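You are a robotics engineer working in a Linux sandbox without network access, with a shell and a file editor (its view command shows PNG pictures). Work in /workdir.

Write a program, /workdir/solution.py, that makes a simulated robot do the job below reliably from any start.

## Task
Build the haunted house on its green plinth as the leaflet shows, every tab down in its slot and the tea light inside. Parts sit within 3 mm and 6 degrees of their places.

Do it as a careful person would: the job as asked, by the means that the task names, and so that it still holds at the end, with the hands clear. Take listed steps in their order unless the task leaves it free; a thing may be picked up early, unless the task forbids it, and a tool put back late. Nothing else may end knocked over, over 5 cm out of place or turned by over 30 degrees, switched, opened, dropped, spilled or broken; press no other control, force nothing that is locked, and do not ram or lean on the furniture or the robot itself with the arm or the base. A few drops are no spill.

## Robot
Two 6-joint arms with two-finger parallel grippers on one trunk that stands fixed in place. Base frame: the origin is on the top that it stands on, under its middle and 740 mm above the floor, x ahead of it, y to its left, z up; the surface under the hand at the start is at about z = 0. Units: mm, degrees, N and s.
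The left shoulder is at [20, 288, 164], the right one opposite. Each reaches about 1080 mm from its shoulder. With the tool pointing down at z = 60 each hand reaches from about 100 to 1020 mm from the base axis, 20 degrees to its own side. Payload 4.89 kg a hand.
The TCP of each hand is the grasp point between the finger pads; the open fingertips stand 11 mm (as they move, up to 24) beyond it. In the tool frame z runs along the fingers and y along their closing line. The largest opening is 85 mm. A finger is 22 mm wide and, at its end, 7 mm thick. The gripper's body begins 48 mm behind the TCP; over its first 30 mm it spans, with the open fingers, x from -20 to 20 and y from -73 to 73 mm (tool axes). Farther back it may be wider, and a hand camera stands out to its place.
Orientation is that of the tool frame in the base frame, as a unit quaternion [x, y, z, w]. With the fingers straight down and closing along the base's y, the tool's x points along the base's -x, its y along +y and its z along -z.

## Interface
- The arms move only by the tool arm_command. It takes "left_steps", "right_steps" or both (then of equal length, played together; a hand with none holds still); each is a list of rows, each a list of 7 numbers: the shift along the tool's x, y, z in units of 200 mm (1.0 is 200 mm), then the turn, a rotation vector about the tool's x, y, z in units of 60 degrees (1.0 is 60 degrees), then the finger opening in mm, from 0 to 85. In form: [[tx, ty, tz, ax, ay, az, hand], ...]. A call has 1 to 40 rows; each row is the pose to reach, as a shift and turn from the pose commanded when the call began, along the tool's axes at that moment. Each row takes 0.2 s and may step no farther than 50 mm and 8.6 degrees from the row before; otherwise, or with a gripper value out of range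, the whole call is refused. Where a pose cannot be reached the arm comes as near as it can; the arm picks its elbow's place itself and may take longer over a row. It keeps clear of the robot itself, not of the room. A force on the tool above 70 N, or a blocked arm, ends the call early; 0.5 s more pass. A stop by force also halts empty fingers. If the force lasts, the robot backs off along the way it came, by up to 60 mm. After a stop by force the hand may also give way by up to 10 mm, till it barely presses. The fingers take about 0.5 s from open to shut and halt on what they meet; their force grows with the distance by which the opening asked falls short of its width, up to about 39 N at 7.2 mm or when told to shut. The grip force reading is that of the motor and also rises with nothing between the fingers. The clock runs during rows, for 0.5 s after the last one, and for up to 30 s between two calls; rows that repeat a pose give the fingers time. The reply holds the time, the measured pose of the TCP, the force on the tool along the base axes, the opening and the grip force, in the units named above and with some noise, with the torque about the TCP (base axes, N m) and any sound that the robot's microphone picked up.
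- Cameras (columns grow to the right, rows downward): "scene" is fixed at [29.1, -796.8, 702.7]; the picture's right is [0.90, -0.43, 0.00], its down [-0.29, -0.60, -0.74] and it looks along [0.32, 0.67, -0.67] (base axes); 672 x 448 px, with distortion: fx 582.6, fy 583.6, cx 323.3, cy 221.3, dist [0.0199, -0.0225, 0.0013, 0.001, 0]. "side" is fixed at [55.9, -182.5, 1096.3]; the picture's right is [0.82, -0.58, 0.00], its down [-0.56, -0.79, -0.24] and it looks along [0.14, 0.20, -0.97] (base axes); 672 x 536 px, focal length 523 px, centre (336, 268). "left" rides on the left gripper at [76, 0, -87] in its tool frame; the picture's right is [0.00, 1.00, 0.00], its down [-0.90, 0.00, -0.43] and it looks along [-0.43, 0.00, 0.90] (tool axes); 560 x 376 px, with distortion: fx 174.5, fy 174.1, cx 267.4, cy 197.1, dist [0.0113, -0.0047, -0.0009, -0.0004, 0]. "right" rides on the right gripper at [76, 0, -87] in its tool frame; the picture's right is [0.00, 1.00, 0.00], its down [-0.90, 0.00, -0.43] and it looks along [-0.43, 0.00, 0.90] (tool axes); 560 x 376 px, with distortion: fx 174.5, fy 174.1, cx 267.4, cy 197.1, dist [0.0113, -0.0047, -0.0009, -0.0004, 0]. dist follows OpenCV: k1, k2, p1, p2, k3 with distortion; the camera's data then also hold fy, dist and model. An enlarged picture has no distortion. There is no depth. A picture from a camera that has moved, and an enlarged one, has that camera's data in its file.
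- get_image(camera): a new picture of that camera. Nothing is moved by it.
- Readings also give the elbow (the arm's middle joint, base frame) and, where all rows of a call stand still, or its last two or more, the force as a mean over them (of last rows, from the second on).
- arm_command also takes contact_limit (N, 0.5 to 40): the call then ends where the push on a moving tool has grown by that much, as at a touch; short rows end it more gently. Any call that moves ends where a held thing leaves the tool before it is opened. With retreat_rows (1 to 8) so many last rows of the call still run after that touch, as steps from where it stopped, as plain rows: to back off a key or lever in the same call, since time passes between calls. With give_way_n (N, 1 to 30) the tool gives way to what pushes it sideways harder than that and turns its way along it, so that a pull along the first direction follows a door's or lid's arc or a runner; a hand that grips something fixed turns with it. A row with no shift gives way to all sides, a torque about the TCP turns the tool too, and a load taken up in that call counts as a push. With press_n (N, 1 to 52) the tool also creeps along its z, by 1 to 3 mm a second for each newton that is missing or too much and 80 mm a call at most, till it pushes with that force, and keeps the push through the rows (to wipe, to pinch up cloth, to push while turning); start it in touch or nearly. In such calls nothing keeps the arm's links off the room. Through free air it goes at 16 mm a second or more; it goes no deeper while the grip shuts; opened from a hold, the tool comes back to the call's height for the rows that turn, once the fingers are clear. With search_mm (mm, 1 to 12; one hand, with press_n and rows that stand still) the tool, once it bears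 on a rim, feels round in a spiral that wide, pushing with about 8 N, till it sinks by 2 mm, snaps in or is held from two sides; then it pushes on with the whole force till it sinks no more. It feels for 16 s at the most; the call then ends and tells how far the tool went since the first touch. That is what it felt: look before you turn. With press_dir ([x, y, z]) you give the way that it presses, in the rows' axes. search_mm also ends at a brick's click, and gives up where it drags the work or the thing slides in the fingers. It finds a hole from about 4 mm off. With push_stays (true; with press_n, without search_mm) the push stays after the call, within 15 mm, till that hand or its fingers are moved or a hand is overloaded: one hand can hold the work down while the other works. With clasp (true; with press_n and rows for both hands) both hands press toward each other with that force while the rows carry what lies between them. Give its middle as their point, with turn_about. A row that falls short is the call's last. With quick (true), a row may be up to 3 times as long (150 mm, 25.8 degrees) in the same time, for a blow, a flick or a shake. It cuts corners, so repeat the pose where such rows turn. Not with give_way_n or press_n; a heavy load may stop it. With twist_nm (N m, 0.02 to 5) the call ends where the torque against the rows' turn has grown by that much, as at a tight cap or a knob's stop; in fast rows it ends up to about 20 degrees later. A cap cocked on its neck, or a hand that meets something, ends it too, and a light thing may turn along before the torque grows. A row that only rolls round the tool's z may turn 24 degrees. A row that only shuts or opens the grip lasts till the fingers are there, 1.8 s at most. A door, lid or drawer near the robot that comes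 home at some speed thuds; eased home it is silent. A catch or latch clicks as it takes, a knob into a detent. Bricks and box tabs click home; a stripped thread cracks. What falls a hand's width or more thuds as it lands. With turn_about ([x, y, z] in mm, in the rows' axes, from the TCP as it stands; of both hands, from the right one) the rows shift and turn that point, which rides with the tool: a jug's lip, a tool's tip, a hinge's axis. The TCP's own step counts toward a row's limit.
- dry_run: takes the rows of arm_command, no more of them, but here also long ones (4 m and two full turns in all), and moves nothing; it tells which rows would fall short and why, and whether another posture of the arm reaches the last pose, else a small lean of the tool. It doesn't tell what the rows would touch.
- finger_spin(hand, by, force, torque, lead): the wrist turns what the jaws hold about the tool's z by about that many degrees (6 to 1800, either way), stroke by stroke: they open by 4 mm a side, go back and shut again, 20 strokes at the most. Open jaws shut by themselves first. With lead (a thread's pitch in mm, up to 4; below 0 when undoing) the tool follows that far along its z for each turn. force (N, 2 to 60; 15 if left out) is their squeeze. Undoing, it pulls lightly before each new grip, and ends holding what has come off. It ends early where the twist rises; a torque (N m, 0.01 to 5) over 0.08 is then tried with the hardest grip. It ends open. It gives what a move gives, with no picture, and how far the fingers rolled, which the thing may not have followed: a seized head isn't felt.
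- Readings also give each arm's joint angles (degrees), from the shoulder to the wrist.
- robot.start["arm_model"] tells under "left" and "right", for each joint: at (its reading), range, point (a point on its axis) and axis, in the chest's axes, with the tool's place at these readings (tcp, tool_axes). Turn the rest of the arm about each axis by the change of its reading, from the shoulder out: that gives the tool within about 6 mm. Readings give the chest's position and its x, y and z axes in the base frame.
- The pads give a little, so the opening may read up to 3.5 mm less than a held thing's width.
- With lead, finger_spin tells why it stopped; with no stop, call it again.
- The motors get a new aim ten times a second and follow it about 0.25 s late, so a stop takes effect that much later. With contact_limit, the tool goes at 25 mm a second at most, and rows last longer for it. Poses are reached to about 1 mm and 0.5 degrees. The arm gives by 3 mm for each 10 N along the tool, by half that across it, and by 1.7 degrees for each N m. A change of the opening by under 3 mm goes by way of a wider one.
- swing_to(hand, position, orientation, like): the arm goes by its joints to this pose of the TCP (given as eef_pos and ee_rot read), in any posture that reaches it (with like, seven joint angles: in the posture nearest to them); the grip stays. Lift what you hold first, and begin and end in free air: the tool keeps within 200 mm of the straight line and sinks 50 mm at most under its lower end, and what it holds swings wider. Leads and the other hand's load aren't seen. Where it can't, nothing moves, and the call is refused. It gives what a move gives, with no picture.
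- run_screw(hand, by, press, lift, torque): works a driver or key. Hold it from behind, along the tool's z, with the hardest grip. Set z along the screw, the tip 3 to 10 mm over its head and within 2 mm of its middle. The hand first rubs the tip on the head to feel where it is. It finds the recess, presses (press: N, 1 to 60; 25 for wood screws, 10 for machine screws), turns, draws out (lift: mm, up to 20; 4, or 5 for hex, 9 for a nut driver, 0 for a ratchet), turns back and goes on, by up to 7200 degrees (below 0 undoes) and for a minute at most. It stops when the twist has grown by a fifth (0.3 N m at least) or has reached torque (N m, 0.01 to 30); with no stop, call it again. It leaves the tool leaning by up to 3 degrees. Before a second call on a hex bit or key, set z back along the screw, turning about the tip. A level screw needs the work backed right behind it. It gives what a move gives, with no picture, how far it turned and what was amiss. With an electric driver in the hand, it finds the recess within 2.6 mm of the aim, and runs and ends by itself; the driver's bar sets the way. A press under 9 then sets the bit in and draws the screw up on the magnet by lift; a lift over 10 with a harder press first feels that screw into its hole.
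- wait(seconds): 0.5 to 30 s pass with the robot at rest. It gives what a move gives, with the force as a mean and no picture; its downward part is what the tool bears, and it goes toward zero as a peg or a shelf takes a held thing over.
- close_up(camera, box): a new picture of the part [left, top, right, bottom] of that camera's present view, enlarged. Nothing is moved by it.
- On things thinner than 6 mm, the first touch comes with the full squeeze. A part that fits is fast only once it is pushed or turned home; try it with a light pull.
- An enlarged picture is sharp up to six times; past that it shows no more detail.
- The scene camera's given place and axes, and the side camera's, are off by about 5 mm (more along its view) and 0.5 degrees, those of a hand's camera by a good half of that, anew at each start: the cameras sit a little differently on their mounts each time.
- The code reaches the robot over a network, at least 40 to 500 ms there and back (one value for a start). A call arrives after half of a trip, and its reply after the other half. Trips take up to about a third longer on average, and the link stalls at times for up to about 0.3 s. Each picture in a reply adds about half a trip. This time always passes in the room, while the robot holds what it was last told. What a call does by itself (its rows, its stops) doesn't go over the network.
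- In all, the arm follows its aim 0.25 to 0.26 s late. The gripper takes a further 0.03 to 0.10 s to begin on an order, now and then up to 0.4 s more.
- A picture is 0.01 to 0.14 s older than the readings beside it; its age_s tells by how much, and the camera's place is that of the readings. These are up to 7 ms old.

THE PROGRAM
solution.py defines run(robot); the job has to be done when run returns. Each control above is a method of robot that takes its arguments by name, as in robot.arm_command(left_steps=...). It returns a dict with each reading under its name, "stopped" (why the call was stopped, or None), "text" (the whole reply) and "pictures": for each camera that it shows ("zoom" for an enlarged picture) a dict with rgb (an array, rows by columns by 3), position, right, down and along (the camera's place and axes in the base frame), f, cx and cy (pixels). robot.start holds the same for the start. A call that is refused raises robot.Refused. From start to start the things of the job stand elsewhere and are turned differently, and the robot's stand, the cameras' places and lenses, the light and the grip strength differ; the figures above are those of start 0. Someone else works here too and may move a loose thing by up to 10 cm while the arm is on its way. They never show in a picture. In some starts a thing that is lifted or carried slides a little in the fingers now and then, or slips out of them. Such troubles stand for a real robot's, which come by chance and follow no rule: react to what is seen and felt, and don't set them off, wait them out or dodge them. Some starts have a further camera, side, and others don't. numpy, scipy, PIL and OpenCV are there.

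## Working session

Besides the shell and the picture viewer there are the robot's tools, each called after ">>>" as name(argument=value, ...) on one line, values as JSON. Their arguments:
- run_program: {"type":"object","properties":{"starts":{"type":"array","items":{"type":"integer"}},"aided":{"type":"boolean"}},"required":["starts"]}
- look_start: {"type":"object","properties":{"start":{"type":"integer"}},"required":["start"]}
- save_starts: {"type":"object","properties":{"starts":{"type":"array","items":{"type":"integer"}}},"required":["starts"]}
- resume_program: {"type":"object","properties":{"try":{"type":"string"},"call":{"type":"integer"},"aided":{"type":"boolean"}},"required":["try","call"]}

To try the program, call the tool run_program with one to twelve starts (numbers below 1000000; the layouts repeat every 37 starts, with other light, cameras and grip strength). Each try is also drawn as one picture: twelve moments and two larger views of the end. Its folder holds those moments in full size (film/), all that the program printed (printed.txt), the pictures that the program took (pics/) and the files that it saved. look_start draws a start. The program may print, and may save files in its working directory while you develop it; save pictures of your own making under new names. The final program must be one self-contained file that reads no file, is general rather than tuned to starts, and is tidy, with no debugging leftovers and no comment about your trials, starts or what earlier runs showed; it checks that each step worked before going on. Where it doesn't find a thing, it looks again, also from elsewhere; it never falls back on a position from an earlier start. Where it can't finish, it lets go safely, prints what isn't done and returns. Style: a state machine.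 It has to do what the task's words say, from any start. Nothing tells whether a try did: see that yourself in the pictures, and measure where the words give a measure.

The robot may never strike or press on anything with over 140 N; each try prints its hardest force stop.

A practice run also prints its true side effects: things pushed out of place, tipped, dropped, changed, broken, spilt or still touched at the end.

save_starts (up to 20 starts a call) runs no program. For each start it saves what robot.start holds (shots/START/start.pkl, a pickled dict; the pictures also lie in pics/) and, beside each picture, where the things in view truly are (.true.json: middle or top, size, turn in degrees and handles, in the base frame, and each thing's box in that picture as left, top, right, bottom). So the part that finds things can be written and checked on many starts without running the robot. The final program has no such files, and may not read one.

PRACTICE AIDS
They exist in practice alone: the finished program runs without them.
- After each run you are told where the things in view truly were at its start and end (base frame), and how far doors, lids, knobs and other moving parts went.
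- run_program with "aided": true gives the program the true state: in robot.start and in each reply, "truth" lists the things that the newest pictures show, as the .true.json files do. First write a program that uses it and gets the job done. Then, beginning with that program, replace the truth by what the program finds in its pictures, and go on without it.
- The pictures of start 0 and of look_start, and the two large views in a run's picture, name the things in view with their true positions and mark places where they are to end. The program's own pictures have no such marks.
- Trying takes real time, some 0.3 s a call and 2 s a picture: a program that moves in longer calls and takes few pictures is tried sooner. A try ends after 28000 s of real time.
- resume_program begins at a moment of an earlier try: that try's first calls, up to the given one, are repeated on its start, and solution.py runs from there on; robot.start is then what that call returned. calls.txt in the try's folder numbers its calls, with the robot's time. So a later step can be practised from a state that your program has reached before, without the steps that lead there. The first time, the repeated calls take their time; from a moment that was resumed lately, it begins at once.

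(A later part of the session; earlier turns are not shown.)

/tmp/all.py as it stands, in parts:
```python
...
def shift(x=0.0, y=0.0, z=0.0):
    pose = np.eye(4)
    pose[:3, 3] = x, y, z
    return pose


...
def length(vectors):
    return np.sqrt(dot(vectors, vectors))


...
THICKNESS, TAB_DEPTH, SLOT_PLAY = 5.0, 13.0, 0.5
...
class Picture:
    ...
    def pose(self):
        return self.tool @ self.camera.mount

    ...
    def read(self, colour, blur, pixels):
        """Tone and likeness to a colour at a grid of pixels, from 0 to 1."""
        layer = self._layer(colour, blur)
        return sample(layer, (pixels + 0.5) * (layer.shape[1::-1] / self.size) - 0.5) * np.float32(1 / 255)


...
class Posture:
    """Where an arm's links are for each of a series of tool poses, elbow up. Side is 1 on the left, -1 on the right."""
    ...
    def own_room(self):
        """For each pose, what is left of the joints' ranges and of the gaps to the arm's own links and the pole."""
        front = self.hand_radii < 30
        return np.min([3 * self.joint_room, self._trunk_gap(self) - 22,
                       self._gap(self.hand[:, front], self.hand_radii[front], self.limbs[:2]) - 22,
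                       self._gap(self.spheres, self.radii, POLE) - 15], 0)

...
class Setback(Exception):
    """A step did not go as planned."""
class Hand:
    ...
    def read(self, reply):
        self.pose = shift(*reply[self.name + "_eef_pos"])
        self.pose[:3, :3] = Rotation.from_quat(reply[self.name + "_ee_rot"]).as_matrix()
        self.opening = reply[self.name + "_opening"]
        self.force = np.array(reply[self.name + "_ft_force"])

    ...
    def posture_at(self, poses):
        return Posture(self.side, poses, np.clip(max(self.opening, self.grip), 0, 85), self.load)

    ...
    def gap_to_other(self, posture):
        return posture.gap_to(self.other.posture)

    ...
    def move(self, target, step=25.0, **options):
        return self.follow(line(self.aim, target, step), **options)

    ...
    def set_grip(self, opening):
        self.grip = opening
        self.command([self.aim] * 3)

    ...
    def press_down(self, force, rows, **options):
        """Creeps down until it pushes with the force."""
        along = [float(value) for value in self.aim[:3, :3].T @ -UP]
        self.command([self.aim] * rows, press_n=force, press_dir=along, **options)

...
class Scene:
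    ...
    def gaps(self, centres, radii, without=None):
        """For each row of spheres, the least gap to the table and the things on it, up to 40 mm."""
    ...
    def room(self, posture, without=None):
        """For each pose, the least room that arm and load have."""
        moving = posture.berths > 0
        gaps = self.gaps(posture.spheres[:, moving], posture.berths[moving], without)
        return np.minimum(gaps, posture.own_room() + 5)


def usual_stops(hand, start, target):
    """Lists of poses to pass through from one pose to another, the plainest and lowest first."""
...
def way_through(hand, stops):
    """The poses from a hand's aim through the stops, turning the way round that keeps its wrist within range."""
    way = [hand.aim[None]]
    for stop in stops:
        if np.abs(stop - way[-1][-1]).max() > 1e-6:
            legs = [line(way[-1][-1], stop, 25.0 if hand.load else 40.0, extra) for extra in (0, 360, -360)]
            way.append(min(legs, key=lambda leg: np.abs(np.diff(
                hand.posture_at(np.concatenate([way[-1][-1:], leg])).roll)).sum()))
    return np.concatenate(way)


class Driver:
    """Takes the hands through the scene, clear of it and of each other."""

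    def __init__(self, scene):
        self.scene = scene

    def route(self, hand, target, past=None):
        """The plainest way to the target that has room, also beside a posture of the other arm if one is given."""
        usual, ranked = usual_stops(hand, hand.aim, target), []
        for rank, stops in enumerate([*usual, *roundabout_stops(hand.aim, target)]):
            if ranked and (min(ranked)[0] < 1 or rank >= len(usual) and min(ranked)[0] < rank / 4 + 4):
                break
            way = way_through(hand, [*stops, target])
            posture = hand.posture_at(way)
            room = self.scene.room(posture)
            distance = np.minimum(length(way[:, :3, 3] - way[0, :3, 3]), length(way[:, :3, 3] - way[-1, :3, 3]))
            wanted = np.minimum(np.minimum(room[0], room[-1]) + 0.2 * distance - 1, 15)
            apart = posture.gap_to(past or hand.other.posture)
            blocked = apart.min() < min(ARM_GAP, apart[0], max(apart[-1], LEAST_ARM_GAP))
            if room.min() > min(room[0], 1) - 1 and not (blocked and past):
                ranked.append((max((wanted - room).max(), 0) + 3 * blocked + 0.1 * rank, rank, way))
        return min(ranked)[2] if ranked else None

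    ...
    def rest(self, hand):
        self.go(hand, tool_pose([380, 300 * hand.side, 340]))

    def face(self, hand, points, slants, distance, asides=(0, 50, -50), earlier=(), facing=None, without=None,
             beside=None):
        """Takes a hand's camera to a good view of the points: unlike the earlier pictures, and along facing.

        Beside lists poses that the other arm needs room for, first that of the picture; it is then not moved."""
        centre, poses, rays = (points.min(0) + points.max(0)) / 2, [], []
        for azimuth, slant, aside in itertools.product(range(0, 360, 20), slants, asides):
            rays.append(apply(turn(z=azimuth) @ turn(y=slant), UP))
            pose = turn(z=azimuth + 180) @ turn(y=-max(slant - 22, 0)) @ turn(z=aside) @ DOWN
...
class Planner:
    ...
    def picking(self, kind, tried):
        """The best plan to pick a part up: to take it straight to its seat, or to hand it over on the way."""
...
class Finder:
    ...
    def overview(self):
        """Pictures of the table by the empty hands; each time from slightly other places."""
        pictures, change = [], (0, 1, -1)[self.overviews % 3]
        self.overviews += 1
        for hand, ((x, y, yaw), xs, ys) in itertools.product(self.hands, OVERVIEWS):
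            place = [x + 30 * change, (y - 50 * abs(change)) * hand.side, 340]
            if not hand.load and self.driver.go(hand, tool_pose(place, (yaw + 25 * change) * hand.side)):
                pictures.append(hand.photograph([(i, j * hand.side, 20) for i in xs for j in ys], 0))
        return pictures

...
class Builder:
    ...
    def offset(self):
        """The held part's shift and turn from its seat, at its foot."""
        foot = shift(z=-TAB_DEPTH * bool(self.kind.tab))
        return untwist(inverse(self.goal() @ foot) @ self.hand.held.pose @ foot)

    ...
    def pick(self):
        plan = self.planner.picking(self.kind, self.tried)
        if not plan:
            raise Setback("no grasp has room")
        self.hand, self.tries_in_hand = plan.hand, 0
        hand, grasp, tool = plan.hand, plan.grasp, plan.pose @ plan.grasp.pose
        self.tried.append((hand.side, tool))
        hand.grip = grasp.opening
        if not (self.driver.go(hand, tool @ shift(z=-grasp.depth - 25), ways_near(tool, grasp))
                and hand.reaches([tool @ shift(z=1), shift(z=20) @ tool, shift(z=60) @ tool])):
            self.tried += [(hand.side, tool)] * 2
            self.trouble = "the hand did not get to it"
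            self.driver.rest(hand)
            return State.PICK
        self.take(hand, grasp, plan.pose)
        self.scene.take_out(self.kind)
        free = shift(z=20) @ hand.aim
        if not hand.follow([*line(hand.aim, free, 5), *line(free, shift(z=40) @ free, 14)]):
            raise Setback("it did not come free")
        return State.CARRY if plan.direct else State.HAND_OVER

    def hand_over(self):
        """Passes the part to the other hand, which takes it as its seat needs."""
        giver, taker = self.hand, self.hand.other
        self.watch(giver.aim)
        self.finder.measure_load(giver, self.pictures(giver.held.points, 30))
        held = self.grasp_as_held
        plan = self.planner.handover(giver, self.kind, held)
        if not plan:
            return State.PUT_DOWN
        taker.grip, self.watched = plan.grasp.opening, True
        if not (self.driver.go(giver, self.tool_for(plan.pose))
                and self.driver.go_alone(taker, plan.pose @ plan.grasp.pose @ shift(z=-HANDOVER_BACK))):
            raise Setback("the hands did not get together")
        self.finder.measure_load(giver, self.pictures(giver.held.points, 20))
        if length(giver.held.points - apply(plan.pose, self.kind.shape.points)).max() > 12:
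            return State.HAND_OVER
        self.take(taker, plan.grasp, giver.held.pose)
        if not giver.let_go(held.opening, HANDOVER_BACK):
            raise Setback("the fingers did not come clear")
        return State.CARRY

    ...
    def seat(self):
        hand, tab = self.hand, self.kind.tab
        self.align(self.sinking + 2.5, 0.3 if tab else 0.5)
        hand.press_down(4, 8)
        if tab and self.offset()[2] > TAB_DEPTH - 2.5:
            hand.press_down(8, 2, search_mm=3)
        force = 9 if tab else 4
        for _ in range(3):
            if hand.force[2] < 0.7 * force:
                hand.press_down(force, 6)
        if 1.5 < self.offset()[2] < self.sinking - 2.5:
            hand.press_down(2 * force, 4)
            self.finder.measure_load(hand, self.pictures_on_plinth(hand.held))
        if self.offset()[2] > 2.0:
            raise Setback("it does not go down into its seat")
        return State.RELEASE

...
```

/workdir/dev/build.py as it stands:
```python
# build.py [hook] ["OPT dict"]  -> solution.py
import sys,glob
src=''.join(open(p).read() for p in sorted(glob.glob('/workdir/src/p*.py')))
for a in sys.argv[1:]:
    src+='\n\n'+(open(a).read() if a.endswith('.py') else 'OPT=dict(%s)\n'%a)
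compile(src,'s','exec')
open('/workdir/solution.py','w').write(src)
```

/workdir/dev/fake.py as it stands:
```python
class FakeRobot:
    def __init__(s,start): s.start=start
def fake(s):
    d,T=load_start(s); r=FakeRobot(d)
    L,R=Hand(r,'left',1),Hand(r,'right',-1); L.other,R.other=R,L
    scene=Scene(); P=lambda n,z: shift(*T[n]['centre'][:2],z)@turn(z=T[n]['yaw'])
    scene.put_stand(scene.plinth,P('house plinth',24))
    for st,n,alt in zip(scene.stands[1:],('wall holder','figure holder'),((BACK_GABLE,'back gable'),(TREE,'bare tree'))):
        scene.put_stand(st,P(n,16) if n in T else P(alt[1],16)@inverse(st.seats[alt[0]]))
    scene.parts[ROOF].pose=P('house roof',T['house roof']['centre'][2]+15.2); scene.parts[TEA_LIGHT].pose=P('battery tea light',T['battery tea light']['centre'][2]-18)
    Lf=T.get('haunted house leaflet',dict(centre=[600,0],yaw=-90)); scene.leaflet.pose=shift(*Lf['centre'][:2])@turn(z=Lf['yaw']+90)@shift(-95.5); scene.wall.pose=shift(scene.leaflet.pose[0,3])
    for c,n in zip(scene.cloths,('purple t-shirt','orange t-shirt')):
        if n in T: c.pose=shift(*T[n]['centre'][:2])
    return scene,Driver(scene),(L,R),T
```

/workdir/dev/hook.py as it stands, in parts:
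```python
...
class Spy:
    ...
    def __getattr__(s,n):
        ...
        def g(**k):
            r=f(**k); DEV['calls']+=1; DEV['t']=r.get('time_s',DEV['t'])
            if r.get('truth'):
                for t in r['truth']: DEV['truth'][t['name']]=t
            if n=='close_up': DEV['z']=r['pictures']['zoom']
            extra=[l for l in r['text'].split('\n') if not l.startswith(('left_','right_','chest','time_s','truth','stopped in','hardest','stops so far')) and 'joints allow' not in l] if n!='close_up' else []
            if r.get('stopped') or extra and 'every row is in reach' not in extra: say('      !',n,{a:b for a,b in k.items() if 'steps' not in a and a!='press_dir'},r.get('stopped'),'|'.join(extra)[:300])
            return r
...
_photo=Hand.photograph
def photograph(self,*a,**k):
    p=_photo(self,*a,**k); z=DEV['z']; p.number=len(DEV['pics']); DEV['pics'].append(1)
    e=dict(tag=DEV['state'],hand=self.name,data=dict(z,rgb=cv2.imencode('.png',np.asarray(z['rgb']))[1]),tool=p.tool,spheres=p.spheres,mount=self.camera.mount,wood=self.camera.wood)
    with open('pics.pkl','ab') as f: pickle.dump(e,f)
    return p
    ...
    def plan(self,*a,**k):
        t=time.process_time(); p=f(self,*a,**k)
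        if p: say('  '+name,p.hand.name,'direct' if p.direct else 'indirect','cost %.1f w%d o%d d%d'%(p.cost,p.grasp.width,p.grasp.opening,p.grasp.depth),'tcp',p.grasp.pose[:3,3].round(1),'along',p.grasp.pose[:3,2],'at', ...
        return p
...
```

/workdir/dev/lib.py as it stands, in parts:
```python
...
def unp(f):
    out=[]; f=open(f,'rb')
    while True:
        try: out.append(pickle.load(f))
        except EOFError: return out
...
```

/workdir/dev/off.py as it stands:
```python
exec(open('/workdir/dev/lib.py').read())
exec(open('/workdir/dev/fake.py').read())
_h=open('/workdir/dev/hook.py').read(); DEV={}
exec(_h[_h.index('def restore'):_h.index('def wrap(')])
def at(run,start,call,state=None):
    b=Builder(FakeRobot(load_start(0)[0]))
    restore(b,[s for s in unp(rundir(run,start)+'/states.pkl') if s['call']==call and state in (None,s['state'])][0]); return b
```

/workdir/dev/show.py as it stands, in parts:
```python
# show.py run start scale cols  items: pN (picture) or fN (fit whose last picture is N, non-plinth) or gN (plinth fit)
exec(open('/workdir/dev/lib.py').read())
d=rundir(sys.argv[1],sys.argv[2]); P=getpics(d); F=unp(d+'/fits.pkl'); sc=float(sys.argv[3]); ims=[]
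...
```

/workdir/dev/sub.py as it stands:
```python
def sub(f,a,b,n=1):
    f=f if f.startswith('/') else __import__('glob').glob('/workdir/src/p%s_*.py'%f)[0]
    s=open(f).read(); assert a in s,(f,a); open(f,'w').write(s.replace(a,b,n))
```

```bash
cd /workdir; awk '$1>=335 && $1<=392' runs/025_start38/log.txt | grep -v 'None head pan, tilt: \[4.2, 64.8\]$' | cut -c1-250; python3 - <<'EOF'
import pickle,glob
for s in range(37):
    try: d=pickle.load(open(f'/workdir/shots/{s}/start.pkl','rb'))
    except Exception as e: print(s,e); continue
    k=[x for x in d if 'head' in x]
    print(s,list(d['pictures']),[(x,d[x]) for x in k]) if k else None
EOF
```

```text
  342 c132     fit plinth [37] sup 0.91/0.69 n341 at [325.9  10.3  24.2] yaw -1.5 tilt 0.0 d [-0.1  0.1 -0.2  0.  -0.  -0.1]
  342 c132     fit plinth [38] sup 0.93/0.75 n223 at [325.   10.2  23.9] yaw -1.3 tilt 0.0 d [-0.9 -0.1 -0.3 -0.  -0.   0.2]
  342 c132     fit left side wall [37, 38] sup 0.96/0.82 n207 at [263.2  28.6 218. ] yaw 88.2 tilt 179.6 d [-0.1 -0.3  0.2  0.1 -0.   0.2]
  342 c132 LOWER LEFT SIDE WALL
  354 c136     fit plinth [39] sup 0.84/0.71 n189 at [325.5  10.   24.9] yaw -1.5 tilt 0.0 d [-0.4 -0.2  0.7 -0.   0.  -0. ]
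  354 c136     fit plinth [40] sup 0.96/0.76 n184 at [325.2  10.   24.4] yaw -1.3 tilt 0.0 d [-0.3 -0.  -0.5 -0.  -0.   0.2]
  354 c136     fit left side wall [39, 40] sup 0.97/0.84 n183 at [261.9  30.4  94.9] yaw 88.0 tilt 179.5 d [ 0.2 -0.3 -0.3  0.2  0.   0.4]
  354 c136 SEAT LEFT SIDE WALL
  359 c137      {} off [-0.21  0.3  14.45 -0.   -0.24 -0.02] F [-1.1  0.  -0.7] open 4.8
  360 c138      {} off [-0.31  0.49 15.65 -0.   -0.25 -0.19] F [0.9 0.3 0.3] open 4.8
  361 c139      {} off [-0.41  0.49 16.55 -0.   -0.25 -0.19] F [-0.8 -0.4  0.3] open 4.8
  363 c140      {} off [-0.38 -0.7  15.95 -0.01  0.08  0.3 ] F [ 0.6 -0.4 -0.1] open 4.8
  364 c141      {} off [ 0.12 -0.49 16.85 -0.01  0.08  0.3 ] F [ 0.1 -0.1  0.5] open 4.8
  365 c142      {} off [-0.    0.51 16.55 -0.01  0.08 -0.19] F [-0.5 -0.9 -0.6] open 4.8
  367 c143      {'press_n': 4} off [ 0.1   0.3  10.65 -0.01  0.08 -0.35] F [-0.5  1.4  3.4] open 4.8
  386 c144       ! arm_command {'press_n': 8, 'search_mm': 3} None the left tool went since the first touch: [0.4, 3.7, -0.2]|head pan, tilt: [4.2, 64.8]
  386 c144      {'press_n': 8, 'search_mm': 3} off [ 3.42  0.68 -0.55  0.23  0.16 -1.81] F [-5.7 -4.8  9.9] open 4.8
  386 c144 RELEASE LEFT SIDE WALL
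  390 c146 CHECK LEFT SIDE WALL
  390 c148     fit plinth [41] sup 0.80/0.63 n160 at [324.7  11.7  24.7] yaw -3.0 tilt 0.0 d [-0.8  1.7 -0.2  0.   0.  -1.4]
  390 c148     fit plinth [42] sup 0.95/0.74 n189 at [324.3  11.5  24.4] yaw -2.9 tilt 0.0 d [-0.4 -0.2 -0.4 -0.  -0.   0. ]
  390 c148     fit left side wall [41, 42] sup 0.95/0.86 n179 at [260.9  39.4  24.4] yaw 87.2 tilt 0.5 d [ 0.3  0.7 -0.4  0.4  0.2  0.2]
  390 c148 NEXT_STEP LEFT SIDE WALL
  390 c148 LOCATE RIGHT SIDE WALL
12 ['scene', 'right', 'left', 'side'] [('head pan, tilt', [6.8, 67.3])]
23 ['scene', 'right', 'left', 'side'] [('head pan, tilt', [3.8, 58.7])]
29 ['scene', 'right', 'left', 'side'] [('head pan, tilt', [0.2, 68.8])]
32 ['scene', 'right', 'left', 'side'] [('head pan, tilt', [-4.5, 66.7])]
35 ['scene', 'right', 'left', 'side'] [('head pan, tilt', [11.1, 67.6])]
```

```bash
cd /workdir; export OMP_NUM_THREADS=1; python3 - <<'EOF'
exec(open('dev/lib.py').read())
print([(s['call'],s['hands'][1]['grip'],s['hands'][1]['opening']) for s in unp('runs/025_start56/states.pkl') if 45<s['call']<470][::2])
exec(open('dev/sub.py').read())
sub('/workdir/dev/hook.py',"'hardest','stops so far'","'hardest','stops so far','head pan'")
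sub('5','np.clip(max(self.opening, self.grip), 0, 85)','np.clip(self.opening, 0, 85)')
sub('6','''    """The poses from a hand's aim through the stops, turning the way round that keeps its wrist within range."""''',
'''    """Close-set poses from a hand's aim through the stops, turning the way round that keeps its wrist in range."""''')
sub('6','25.0 if hand.load else 40.0, extra)','13.0, extra)')
sub('6','''    return np.concatenate(way)

''','''    return np.concatenate(way)


def paced(way, room, stride):
    """The poses of a way to send to the arm: all of them near things and at corners, and fewer in free air."""
    slow = room < 15
    slow[1:-1] |= length(np.diff(way[:, :3, 3], 2, axis=0)) > 1
    kept = [0]
    for k in range(1, len(way)):
        if slow[k - 1:k + 2].any() or k - kept[-1] == stride or k == len(way) - 1:
            kept.append(k)
    return way[kept]

''')
sub('6','''                ranked.append((max((wanted - room).max(), 0) + 3 * blocked + 0.1 * rank, rank, way))
''','''                cost = max((wanted - room).max(), 0) + 3 * blocked + 0.1 * rank
                ranked.append((cost, rank, paced(way, room, 2 if hand.load else 3)))
''')
sub('6','''    def face(self''','''    def open_to(self, hand, opening):
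        """Sets the fingers of an empty hand, at a place where they have room to move."""
        if abs(hand.opening - opening) > 2:
            sweep = [Posture(hand.side, hand.aim, each) for each in np.linspace(hand.opening, opening, 5)]
            if min(self.scene.room(posture)[0] for posture in sweep) < 3:
                self.rest(hand)
            hand.set_grip(opening)

    def face(self''')
sub('9','''        hand.grip = grasp.opening
''','''        self.driver.open_to(hand, grasp.opening)
''')
sub('9','''        taker.grip, self.watched = plan.grasp.opening, True
''','''        self.driver.open_to(taker, plan.grasp.opening)
        self.watched = True
''')
sub('9','''        hand.press_down(4, 8)
        if tab and self.offset()[2] > TAB_DEPTH - 2.5:
            hand.press_down(8, 2, search_mm=3)
        force = 9 if tab else 4
        for _ in range(3):
            if hand.force[2] < 0.7 * force:
                hand.press_down(force, 6)
        if 1.5''','''        hand.press_down(4, 8)
        hand.bear_down(force)
        if tab and self.offset()[2] > TAB_DEPTH - 2.5:
            hand.press_down(8, 2, search_mm=3)
            hand.bear_down(force)
        if 1.5''')
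sub('9','''        hand, tab = self.hand, self.kind.tab
''','''        hand, tab = self.hand, self.kind.tab
        force = 9 if tab else 4
''')
sub('5','''    def photograph''','''    def bear_down(self, force):
        """Goes on pressing down until the force is felt."""
        for _ in range(3):
            if self.force[2] < 0.7 * force:
                self.press_down(force, 6)

    def photograph''')
sub('8','''        self.overviews += 1
''','''        self.overviews += 1
        for hand in self.hands:
            if not hand.load:
                self.driver.open_to(hand, 85.0)
''')
EOF
```

```text
[(49, 85.0, 85.3), (66, 25.5, 35.1), (97, 25.5, 35.1), (112, 25.5, 35.1), (119, 25.5, 35.1), (123, 25.5, 35.1), (127, 25.5, 35.1), (158, 23.0, 35.1), (173, 23.0, 35.1), (202, 23.0, 35.1), (214, 23.0, 35.1), (234, 23.0, 35.1), (263, 23.0, 35.1), (289, 23.0, 35.1), (306, 23.0, 35.1), (341, 23.0, 35.1), (353, 23.0, 35.1), (375, 23.0, 35.1), (404, 23.0, 35.1), (432, 54.0, 53.8), (441, 54.0, 53.8), (449, 54.0, 53.8), (451, 54.0, 53.8), (467, 54.0, 53.8)]
```

```bash
cd /workdir; export OMP_NUM_THREADS=1; python3 - <<'EOF'
exec(open('dev/sub.py').read())
sub('6','''            hand.set_grip(opening)

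    def face''','''            hand.set_grip(opening)
        if abs(hand.opening - opening) > 5:
            raise Setback("the fingers do not move freely")

    def face''')
EOF
cat > /tmp/x2.py <<'EOF'
exec(open('/workdir/dev/off.py').read())
b=at(25,56,49,'pick'); sc=b.scene
plan=b.planner.picking(b.kind,[]); h=plan.hand; tool=plan.pose@plan.grasp.pose; h.grip=h.opening=plan.grasp.opening
t=time.time(); way=b.driver.route(h,tool@shift(z=-plan.grasp.depth-25)); print(time.time()-t)
P=h.posture_at(way); print(np.c_[way[:,:3,3],sc.room(P),sc.gaps(P.hand,1.15*P.hand_radii),P.own_room(),h.gap_to_other(P)].round(0))
for st in usual_stops(h,h.aim,way[-1]):
    w=way_through(h,[*st,way[-1]]); P=h.posture_at(w); print(len(st),sc.room(P).min().round(),P.own_room().min().round(),h.gap_to_other(P).min().round())
EOF
python3 /tmp/x2.py
```

```text
0.3752744197845459
[[143.  75. 184.  40.  40.  62.  98.]
 [143.  75. 218.  40.  40.  72. 100.]
 [143.  75. 230.  40.  40.  75. 100.]
 [143.  87. 227.  40.  40.  76. 100.]
 [146. 121. 216.  40.  40.  86.  68.]
 [148. 154. 206.  40.  40.  98.  38.]
 [150. 177. 199.  40.  40. 105.  19.]
 [151. 188. 196.  40.  40. 109.  10.]
 [155. 201. 196.  40.  40. 116.   6.]
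 [169. 237. 198.  40.  40. 118. -21.]
 [182. 273. 200.  40.  40. 106. -52.]
 [195. 309. 202.  40.  40.  87. -79.]
 [209. 346. 204.  40.  40.  69. -50.]
 [222. 382. 206.  40.  40.  53. -37.]
 [235. 418. 208.  40.  40.  39. -35.]
 [249. 455. 210.  31.  40.  26. -40.]
 [253. 467. 210.  27.  40.  22. -36.]
 [258. 479. 211.  23.  40.  18. -33.]
 [258. 479. 199.  23.  40.  18. -40.]
 [258. 479. 163.  23.  40.  18. -60.]
 [258. 479. 127.  22.  28.  17. -67.]
 [258. 479. 103.  19.  19.  16. -70.]
 [258. 479.  91.  15.  15.  15. -78.]
 [258. 479.  79.   7.   7.  15. -69.]]
0 -11.0 15.0 -78.0
2 -40.0 -45.0 -78.0
3 -40.0 -45.0 -78.0
3 -40.0 -45.0 -78.0
```

```bash
cd /workdir; grep -H 'held thing left\|slipped' runs/0*/log.txt runs/0*/printed.txt 2>/dev/null | cut -c1-170 | head -30; python3 dev/build.py dev/hook.py "most=16,drop=['left side wall','door gable','roof','tree','gravestone'],when=(0.05,.9)"
```

```text
runs/017_start1/log.txt:  158 c60   SETBACK it slipped out of the fingers
runs/017_start1/log.txt:  316 c127   SETBACK it slipped out of the fingers
runs/017_start6/log.txt:  480 c144   SETBACK it slipped out of the fingers
runs/021_start34/log.txt:  200 c59       ! arm_command {} stopped in row 5 (right hand): the held thing left the tool; the commanded pose is now the measured one 
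runs/021_start34/log.txt:  200 c59   SETBACK it slipped out of the fingers
runs/025_start56/log.txt:  184 c53       ! arm_command {} stopped in row 13 (right hand): the held thing left the tool; the commanded pose is now the measured one heard: 
runs/025_start56/log.txt:  778 c289       ! arm_command {} stopped in row 2 (right hand): the held thing left the tool; the commanded pose is now the measured one 
runs/025_start56/log.txt:  782 c291       ! arm_command {'contact_limit': 15} stopped in row 3 (right hand): the held thing left the tool; the commanded pose is now the m
runs/009_start3/printed.txt:left to [292.2 -18.8 280. ] err [ 18.73 247.86 -22.2 ] [  0.07   0.09 -13.68] F [-0.4, 0.4, 0.6] op 0.0 stopped in row 1 (left hand): the held
runs/014_start0/printed.txt:  149 c58       ! arm_command {} stopped in row 9 (left hand): the held thing left the tool; the commanded pose is now the measured one left j
runs/014_start0/printed.txt:  149 c58   SETBACK it slipped out of the fingers
runs/014_start0/printed.txt:Not done: tea light, back gable, left side wall, right side wall, door gable, roof, ghost, tree, fence, gravestone (it slipped out of the fing
runs/015_start0/printed.txt:  334 c157       ! arm_command {} stopped in row 18 (left hand): the held thing left the tool; the commanded pose is now the measured one 
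runs/015_start0/printed.txt:  334 c157   SETBACK it slipped out of the fingers
runs/015_start0/printed.txt:Not done: right side wall, door gable, roof, ghost, tree, fence, gravestone (it slipped out of the fingers).
runs/017_start1/printed.txt:setbacks: ['carry tea light: it slipped out of the fingers', 'carry back gable: it slipped out of the fingers', 'seat back gable: it does not 
runs/017_start6/printed.txt:DEV ABORT ['pick tea light: the fingers did not get hold of it', 'pick tea light: the fingers did not get hold of it', 'carry tea light: it sl
runs/017_start6/printed.txt:setbacks: ['pick tea light: the fingers did not get hold of it', 'pick tea light: the fingers did not get hold of it', 'carry tea light: it sl
runs/021_start34/printed.txt:setbacks: ['pick tea light: it slipped out of the fingers']
```

>>> run_program(starts=[39,44,48,57])

```text
start 39: the program ran to its end; ended at 1249 s after 388 calls; force stops 0; side effects: none; picture: runs/026_start39/film.png
truly, at the start (base frame, mm): house plinth middle [202.0, -9.0, 15.0], turned 172.0 degrees; back gable middle [307.0, 398.0, 67.0], turned -89.0 degrees; side wall middle [233.0, 397.0, 44.0], turned -89.0 degrees; door gable middle [308.0, 278.0, 67.0], turned -89.0 degrees; bare tree middle [304.0, -314.0, 54.0], turned -92.0 degrees; ghost figure middle [301.0, -397.0, 41.0], turned -92.0 degrees; gravestone middle [227.0, -396.0, 32.0], turned -92.0 degrees; picket fence middle [230.0, -314.0, 27.0], turned -92.0 degrees; side wall middle [235.0, 277.0, 44.0], turned -89.0 degrees; battery tea light middle [406.0, -30.0, 18.0], turned 36.0 degrees; house roof middle [272.0, -193.0, 56.0], turned -92.0 degrees; haunted house leaflet middle [588.0, -1.0, 133.0], turned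 -96.0 degrees; purple t-shirt middle [482.0, -405.0, 36.0], its own corners (two of the hem, then the upper outer ends) [[483.0, -325.0, 2.0], [493.0, -397.0, 2.0], [390.0, -452.0, 1.0], [565.0, -350.0, 1.0]], the middle of its top edge [469.0, -487.0, 5.0], 19% lying open; orange t-shirt middle [478.0, 425.0, 36.0], its own corners (two of the hem, then the upper outer ends) [[477.0, 346.0, 2.0], [467.0, 418.0, 2.0], [570.0, 472.0, 1.0], [395.0, 370.0, 1.0]], the middle of its top edge [491.0, 507.0, 5.0], 20% lying open; wall holder middle [271.0, 298.0, 8.0], turned -89.0 degrees
truly, at the end (base frame, mm): house plinth middle [203.0, -9.0, 15.0], turned 172.0 degrees; back gable middle [216.0, -74.0, 75.0], turned 172.0 degrees; side wall middle [177.0, -30.0, 52.0], turned 82.0 degrees; door gable middle [226.0, -11.0, 56.0], turned -23.0 degrees; bare tree middle [304.0, -314.0, 54.0], turned -92.0 degrees; ghost figure middle [301.0, -397.0, 41.0], turned -92.0 degrees; gravestone middle [227.0, -396.0, 32.0], turned -92.0 degrees; picket fence middle [230.0, -314.0, 27.0], turned -92.0 degrees; side wall middle [265.0, -42.0, 52.0], turned 82.0 degrees; battery tea light middle [222.0, -36.0, 42.0], turned 55.0 degrees; house roof middle [272.0, -193.0, 56.0], turned -92.0 degrees; purple t-shirt middle [482.0, -405.0, 36.0], its own corners (two of the hem, then the upper outer ends) [[483.0, -325.0, 2.0], [493.0, -397.0, 2.0], [390.0, -452.0, 1.0], [565.0, -350.0, 1.0]], the middle of its top edge [469.0, -487.0, 5.0], 19% lying open; orange t-shirt middle [478.0, 425.0, 36.0], its own corners (two of the hem, then the upper outer ends) [[477.0, 346.0, 2.0], [467.0, 418.0, 2.0], [570.0, 472.0, 1.0], [395.0, 370.0, 1.0]], the middle of its top edge [491.0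, 507.0, 5.0], 20% lying open; figure holder middle [268.0, -278.0, 8.0], turned -92.0 degrees; wall holder middle [269.0, 297.0, 8.0], turned -89.0 degrees; haunted house leaflet middle [588.0, -1.0, 133.0], turned -96.0 degrees
Not done: door gable, roof, ghost, tree, fence, gravestone (it was not found).
setbacks: ['carry left side wall: it slipped out of the fingers', 'carry door gable: it slipped out of the fingers', 'locate door gable: it was not found', 'locate door gable: it was not found', 'locate door gable: it was not found', 'locate door gable: it was not found', 'locate door gable: it was not found', 'locate door gable: it was not found', 'locate door gable: it was not found']

start 44: the program crashed; ended at 649 s after 276 calls; force stops 0; side effects: none; picture: runs/026_start44/film.png
truly, at the start (base frame, mm): house plinth middle [319.0, 26.0, 15.0], turned -88.0 degrees; back gable middle [310.0, 400.0, 67.0], turned -90.0 degrees; side wall middle [236.0, 400.0, 44.0], turned -90.0 degrees; door gable middle [310.0, 280.0, 67.0], turned -90.0 degrees; bare tree middle [313.0, -314.0, 54.0], turned -91.0 degrees; ghost figure middle [312.0, -397.0, 41.0], turned -91.0 degrees; gravestone middle [238.0, -398.0, 32.0], turned -91.0 degrees; picket fence middle [239.0, -316.0, 27.0], turned -91.0 degrees; side wall middle [236.0, 280.0, 44.0], turned -90.0 degrees; battery tea light middle [369.0, 239.0, 18.0], turned 178.0 degrees; house roof middle [353.0, -172.0, 48.0], turned -109.0 degrees; haunted house leaflet middle [607.0, 30.0, 133.0], turned -92.0 degrees; purple t-shirt middle [482.0, -405.0, 36.0], its own corners (two of the hem, then the upper outer ends) [[482.0, -325.0, 2.0], [493.0, -398.0, 2.0], [390.0, -452.0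, 1.0], [565.0, -350.0, 1.0]], the middle of its top edge [469.0, -487.0, 5.0], 19% lying open; figure holder middle [277.0, -278.0, 8.0], turned -91.0 degrees; orange t-shirt middle [478.0, 425.0, 36.0], its own corners (two of the hem, then the upper outer ends) [[478.0, 345.0, 2.0], [467.0, 418.0, 2.0], [570.0, 472.0, 1.0], [395.0, 370.0, 1.0]], the middle of its top edge [491.0, 507.0, 5.0], 20% lying open; wall holder middle [273.0, 300.0, 8.0], turned -90.0 degrees
truly, at the end (base frame, mm): house plinth middle [319.0, 26.0, 15.0], turned -88.0 degrees; back gable middle [379.0, 50.0, 75.0], turned 92.0 degrees; side wall middle [343.0, 6.0, 52.0], turned -177.0 degrees; door gable middle [243.0, 179.0, 23.0], turned -176.0 degrees; bare tree middle [313.0, -314.0, 54.0], turned -91.0 degrees; ghost figure middle [312.0, -397.0, 41.0], turned -91.0 degrees; gravestone middle [238.0, -398.0, 32.0], turned -91.0 degrees; picket fence middle [239.0, -316.0, 27.0], turned -91.0 degrees; side wall middle [341.0, 91.0, 52.0], turned 2.0 degrees; battery tea light middle [342.0, 48.0, 42.0], turned 137.0 degrees; house roof middle [353.0, -172.0, 48.0], turned -109.0 degrees; wall holder middle [274.0, 300.0, 8.0], turned -90.0 degrees; figure holder middle [277.0, -278.0, 8.0], turned -91.0 degrees; orange t-shirt middle [478.0, 425.0, 36.0], its own corners (two of the hem, then the upper outer ends) [[478.0, 345.0, 2.0], [467.0, 418.0, 2.0], [570.0, 472.0, 1.0], [395.0, 370.0, 1.0]], the middle of its top edge [491.0, 507.0, 5.0], 20% lying open; haunted house leaflet middle [607.0, 30.0, 133.0], turned -92.0 degrees
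Traceback (most recent call last):
  File "solution.py", line 1953, in run
    b.run()
    ~~~~~^^
  File "solution.py", line 1599, in run
    state = getattr(self, state.name.lower())()
  File "solution.py", line 1909, in g
    try: r=f(self)
           ~^^^^^^
  File "solution.py", line 1813, in recover
    self.finder.survey(near)
    ~~~~~~~~~~~~~~~~~~^^^^^^
  File "solution.py", line 1487, in survey
    self.find_all(pictures)
    ~~~~~~~~~~~~~^^^^^^^^^^
  File "solution.py", line 1467, in find_all
    self.find_stand(pictures, stand)
    ~~~~~~~~~~~~~~~^^^^^^^^^^^^^^^^^
  File "solution.py", line 1452, in find_stand
    match = self.find(pictures, stand.loaded_shape, stand.pose, [rest], np.array([6, 6, 2.5, 0, 0, 3]), own)
  File "solution.py", line 1885, in find
    t=time.process_time(); m=_find(self,pictures,shape,last,*a)
                             ~~~~~^^^^^^^^^^^^^^^^^^^^^^^^^^^^^
  File "solution.py", line 1433, in find
    places = [place for rest in rests for place in colours.search(shape, shift(z=self.scene.table) @ rest, 3)]
                                                   ~~~~~~~~~~~~~~^^^^^^^^^^^^^^^^^^^^^^^^^^^^^^^^^^^^^^^^^^^^
  File "solution.py", line 613, in search
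    cells = np.rint(apply(turn(z=yaw), [point for _, point, _ in probes]) / CELL).astype(int) + self.BORDER
                    ~~~~~^^^^^^^^^^^^^^^^^^^^^^^^^^^^^^^^^^^^^^^^^^^^^^^^
  File "solution.py", line 54, in apply
    return np.asarray(points, float) @ pose[:3, :3].T + pose[:3, 3]
           ~~~~~~~~~~~~~~~~~~~~~~~~~~^~~~~~~~~~~~~~~~
ValueError: matmul: Input operand 1 has a mismatch in its core dimension 0, with gufunc signature (n?,k),(k,m?)->(n?,m?) (size 3 is different from 0)

start 48: the program ran to its end; ended at 1667 s after 671 calls; force stops 0; side effects: none; picture: runs/026_start48/film.png
truly, at the start (base frame, mm): house plinth middle [405.0, -39.0, 15.0], turned -88.0 degrees; back gable middle [310.0, 350.0, 67.0], turned -90.0 degrees; side wall middle [236.0, 350.0, 44.0], turned -90.0 degrees; door gable middle [310.0, 230.0, 67.0], turned -90.0 degrees; bare tree middle [310.0, -365.0, 54.0], turned -90.0 degrees; ghost figure middle [310.0, -448.0, 41.0], turned -90.0 degrees; gravestone middle [236.0, -450.0, 32.0], turned -90.0 degrees; picket fence middle [236.0, -368.0, 27.0], turned -90.0 degrees; side wall middle [236.0, 230.0, 44.0], turned -90.0 degrees; battery tea light middle [247.0, 12.0, 18.0], turned 120.0 degrees; house roof middle [211.0, -132.0, 40.0], turned -145.0 degrees; haunted house leaflet middle [620.0, -91.0, 133.0], turned -92.0 degrees; orange t-shirt middle [478.0, 375.0, 36.0], its own corners (two of the hem, then the upper outer ends) [[478.0, 295.0, 2.0], [467.0, 368.0, 2.0], [570.0, 422.0, 1.0], [395.0, 320.0, 1.0]], the middle of its top edge [491.0, 457.0, 5.0], 20% lying open; wall holder middle [273.0, 250.0, 8.0], turned -90.0 degrees
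truly, at the end (base frame, mm): house plinth middle [405.0, -39.0, 15.0], turned -88.0 degrees; back gable middle [465.0, -14.0, 75.0], turned 93.0 degrees; side wall middle [429.0, -59.0, 52.0], turned -177.0 degrees; door gable middle [390.0, -18.0, 75.0], turned -88.0 degrees; bare tree middle [310.0, -365.0, 54.0], turned -90.0 degrees; ghost figure middle [310.0, -448.0, 41.0], turned -90.0 degrees; gravestone middle [236.0, -450.0, 32.0], turned -90.0 degrees; picket fence middle [236.0, -368.0, 27.0], turned -90.0 degrees; side wall middle [393.0, 170.0, 3.0], turned -177.0 degrees; battery tea light middle [428.0, -16.0, 42.0], turned 134.0 degrees; house roof middle [211.0, -132.0, 40.0], turned -145.0 degrees; wall holder middle [273.0, 250.0, 8.0], turned -90.0 degrees; orange t-shirt middle [478.0, 375.0, 36.0], its own corners (two of the hem, then the upper outer ends) [[478.0, 295.0, 2.0], [467.0, 368.0, 2.0], [570.0, 422.0, 1.0], [395.0, 320.0, 1.0]], the middle of its top edge [491.0, 457.0, 5.0], 20% lying open; haunted house leaflet middle [620.0, -91.0, 133.0], turned -92.0 degrees; figure holder middle [273.0, -330.0, 8.0], turned -90.0 degrees; purple t-shirt middle [482.0, -455.0, 36.0], its own corners (two of the hem, then the upper outer ends) [[482.0, -375.0, 2.0], [493.0, -448.0, 2.0], [390.0, -502.0, 1.0], [565.0, -400.0, 1.0]], the middle of its top edge [469.0, -537.0, 5.0], 19% lying open
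Not done: left side wall, roof, ghost, tree, fence, gravestone (it met something on its way down).
setbacks: ['carry left side wall: it slipped out of the fingers', 'carry door gable: it slipped out of the fingers', 'lower left side wall: it met something on its way down', 'lower left side wall: it met something on its way down', 'lower left side wall: it met something on its way down', 'lower left side wall: it met something on its way down', 'lower left side wall: it met something on its way down', 'lower left side wall: it met something on its way down', 'lower left side wall: it met something on its way down', 'put_down left side wall: it slipped out of the fingers']

start 57: the program ran to its end; ended at 2035 s after 703 calls; force stops 0; side effects: none; picture: runs/026_start57/film.png
truly, at the start (base frame, mm): house plinth middle [384.0, 63.0, 15.0], turned -150.0 degrees; back gable middle [310.0, 450.0, 67.0], turned -90.0 degrees; side wall middle [236.0, 450.0, 44.0], turned -90.0 degrees; door gable middle [310.0, 330.0, 67.0], turned -90.0 degrees; bare tree middle [310.0, -265.0, 54.0], turned -90.0 degrees; ghost figure middle [310.0, -348.0, 41.0], turned -90.0 degrees; gravestone middle [236.0, -350.0, 32.0], turned -90.0 degrees; picket fence middle [236.0, -268.0, 27.0], turned -90.0 degrees; side wall middle [236.0, 330.0, 44.0], turned -90.0 degrees; battery tea light middle [214.0, 18.0, 18.0], turned 142.0 degrees; house roof middle [240.0, -161.0, 48.0], turned 178.0 degrees; orange t-shirt middle [478.0, 475.0, 36.0], its own corners (two of the hem, then the upper outer ends) [[478.0, 395.0, 2.0], [467.0, 468.0, 2.0], [570.0, 522.0, 1.0], [395.0, 420.0, 1.0]], the middle of its top edge [491.0, 557.0, 5.0], 20% lying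 open; haunted house leaflet middle [627.0, 64.0, 133.0], turned -90.0 degrees; purple t-shirt middle [482.0, -355.0, 36.0], its own corners (two of the hem, then the upper outer ends) [[482.0, -275.0, 2.0], [493.0, -348.0, 2.0], [390.0, -402.0, 1.0], [565.0, -300.0, 1.0]], the middle of its top edge [469.0, -437.0, 5.0], 19% lying open; figure holder middle [273.0, -230.0, 8.0], turned -90.0 degrees; wall holder middle [273.0, 350.0, 8.0], turned -90.0 degrees
truly, at the end (base frame, mm): house plinth middle [384.0, 63.0, 15.0], turned -151.0 degrees; back gable middle [434.0, 20.0, 75.0], turned -151.0 degrees; side wall middle [378.0, 31.0, 52.0], turned 119.0 degrees; door gable middle [416.0, 225.0, 45.0], turned 100.0 degrees; bare tree middle [310.0, -265.0, 54.0], turned -90.0 degrees; ghost figure middle [310.0, -348.0, 41.0], turned -90.0 degrees; gravestone middle [236.0, -350.0, 32.0], turned -90.0 degrees; picket fence middle [236.0, -268.0, 27.0], turned -90.0 degrees; side wall middle [452.0, 73.0, 52.0], turned -61.0 degrees; battery tea light middle [416.0, 52.0, 42.0], turned 161.0 degrees; house roof middle [240.0, -161.0, 48.0], turned 178.0 degrees; purple t-shirt middle [482.0, -355.0, 36.0], its own corners (two of the hem, then the upper outer ends) [[482.0, -275.0, 2.0], [493.0, -348.0, 2.0], [390.0, -402.0, 1.0], [565.0, -300.0, 1.0]], the middle of its top edge [469.0, -437.0, 5.0], 19% lying open; wall holder middle [273.0, 350.0, 8.0], turned -90.0 degrees; figure holder middle [273.0, -230.0, 8.0], turned -90.0 degrees; orange t-shirt middle [478.0, 475.0, 36.0], its own corners (two of the hem, then the upper outer ends) [[478.0, 395.0, 2.0], [467.0, 468.0, 2.0], [570.0, 522.0, 1.0], [395.0, 421.0, 1.0]], the middle of its top edge [491.0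, 557.0, 5.0], 20% lying open; haunted house leaflet middle [627.0, 64.0, 133.0], turned -90.0 degrees
Not done: door gable, roof, ghost, tree, fence, gravestone (it does not go down into its seat).
setbacks: ['carry left side wall: it slipped out of the fingers', 'carry door gable: it slipped out of the fingers', 'seat door gable: it does not go down into its seat', 'seat door gable: it does not go down into its seat', 'seat door gable: it does not go down into its seat', 'locate door gable: it was not found', 'locate door gable: it was not found', 'locate door gable: it was not found', 'locate door gable: it was not found', 'locate door gable: it was not found', 'seat door gable: it does not go down into its seat', 'seat door gable: it does not go down into its seat', 'seat door gable: it does not go down into its seat']
```

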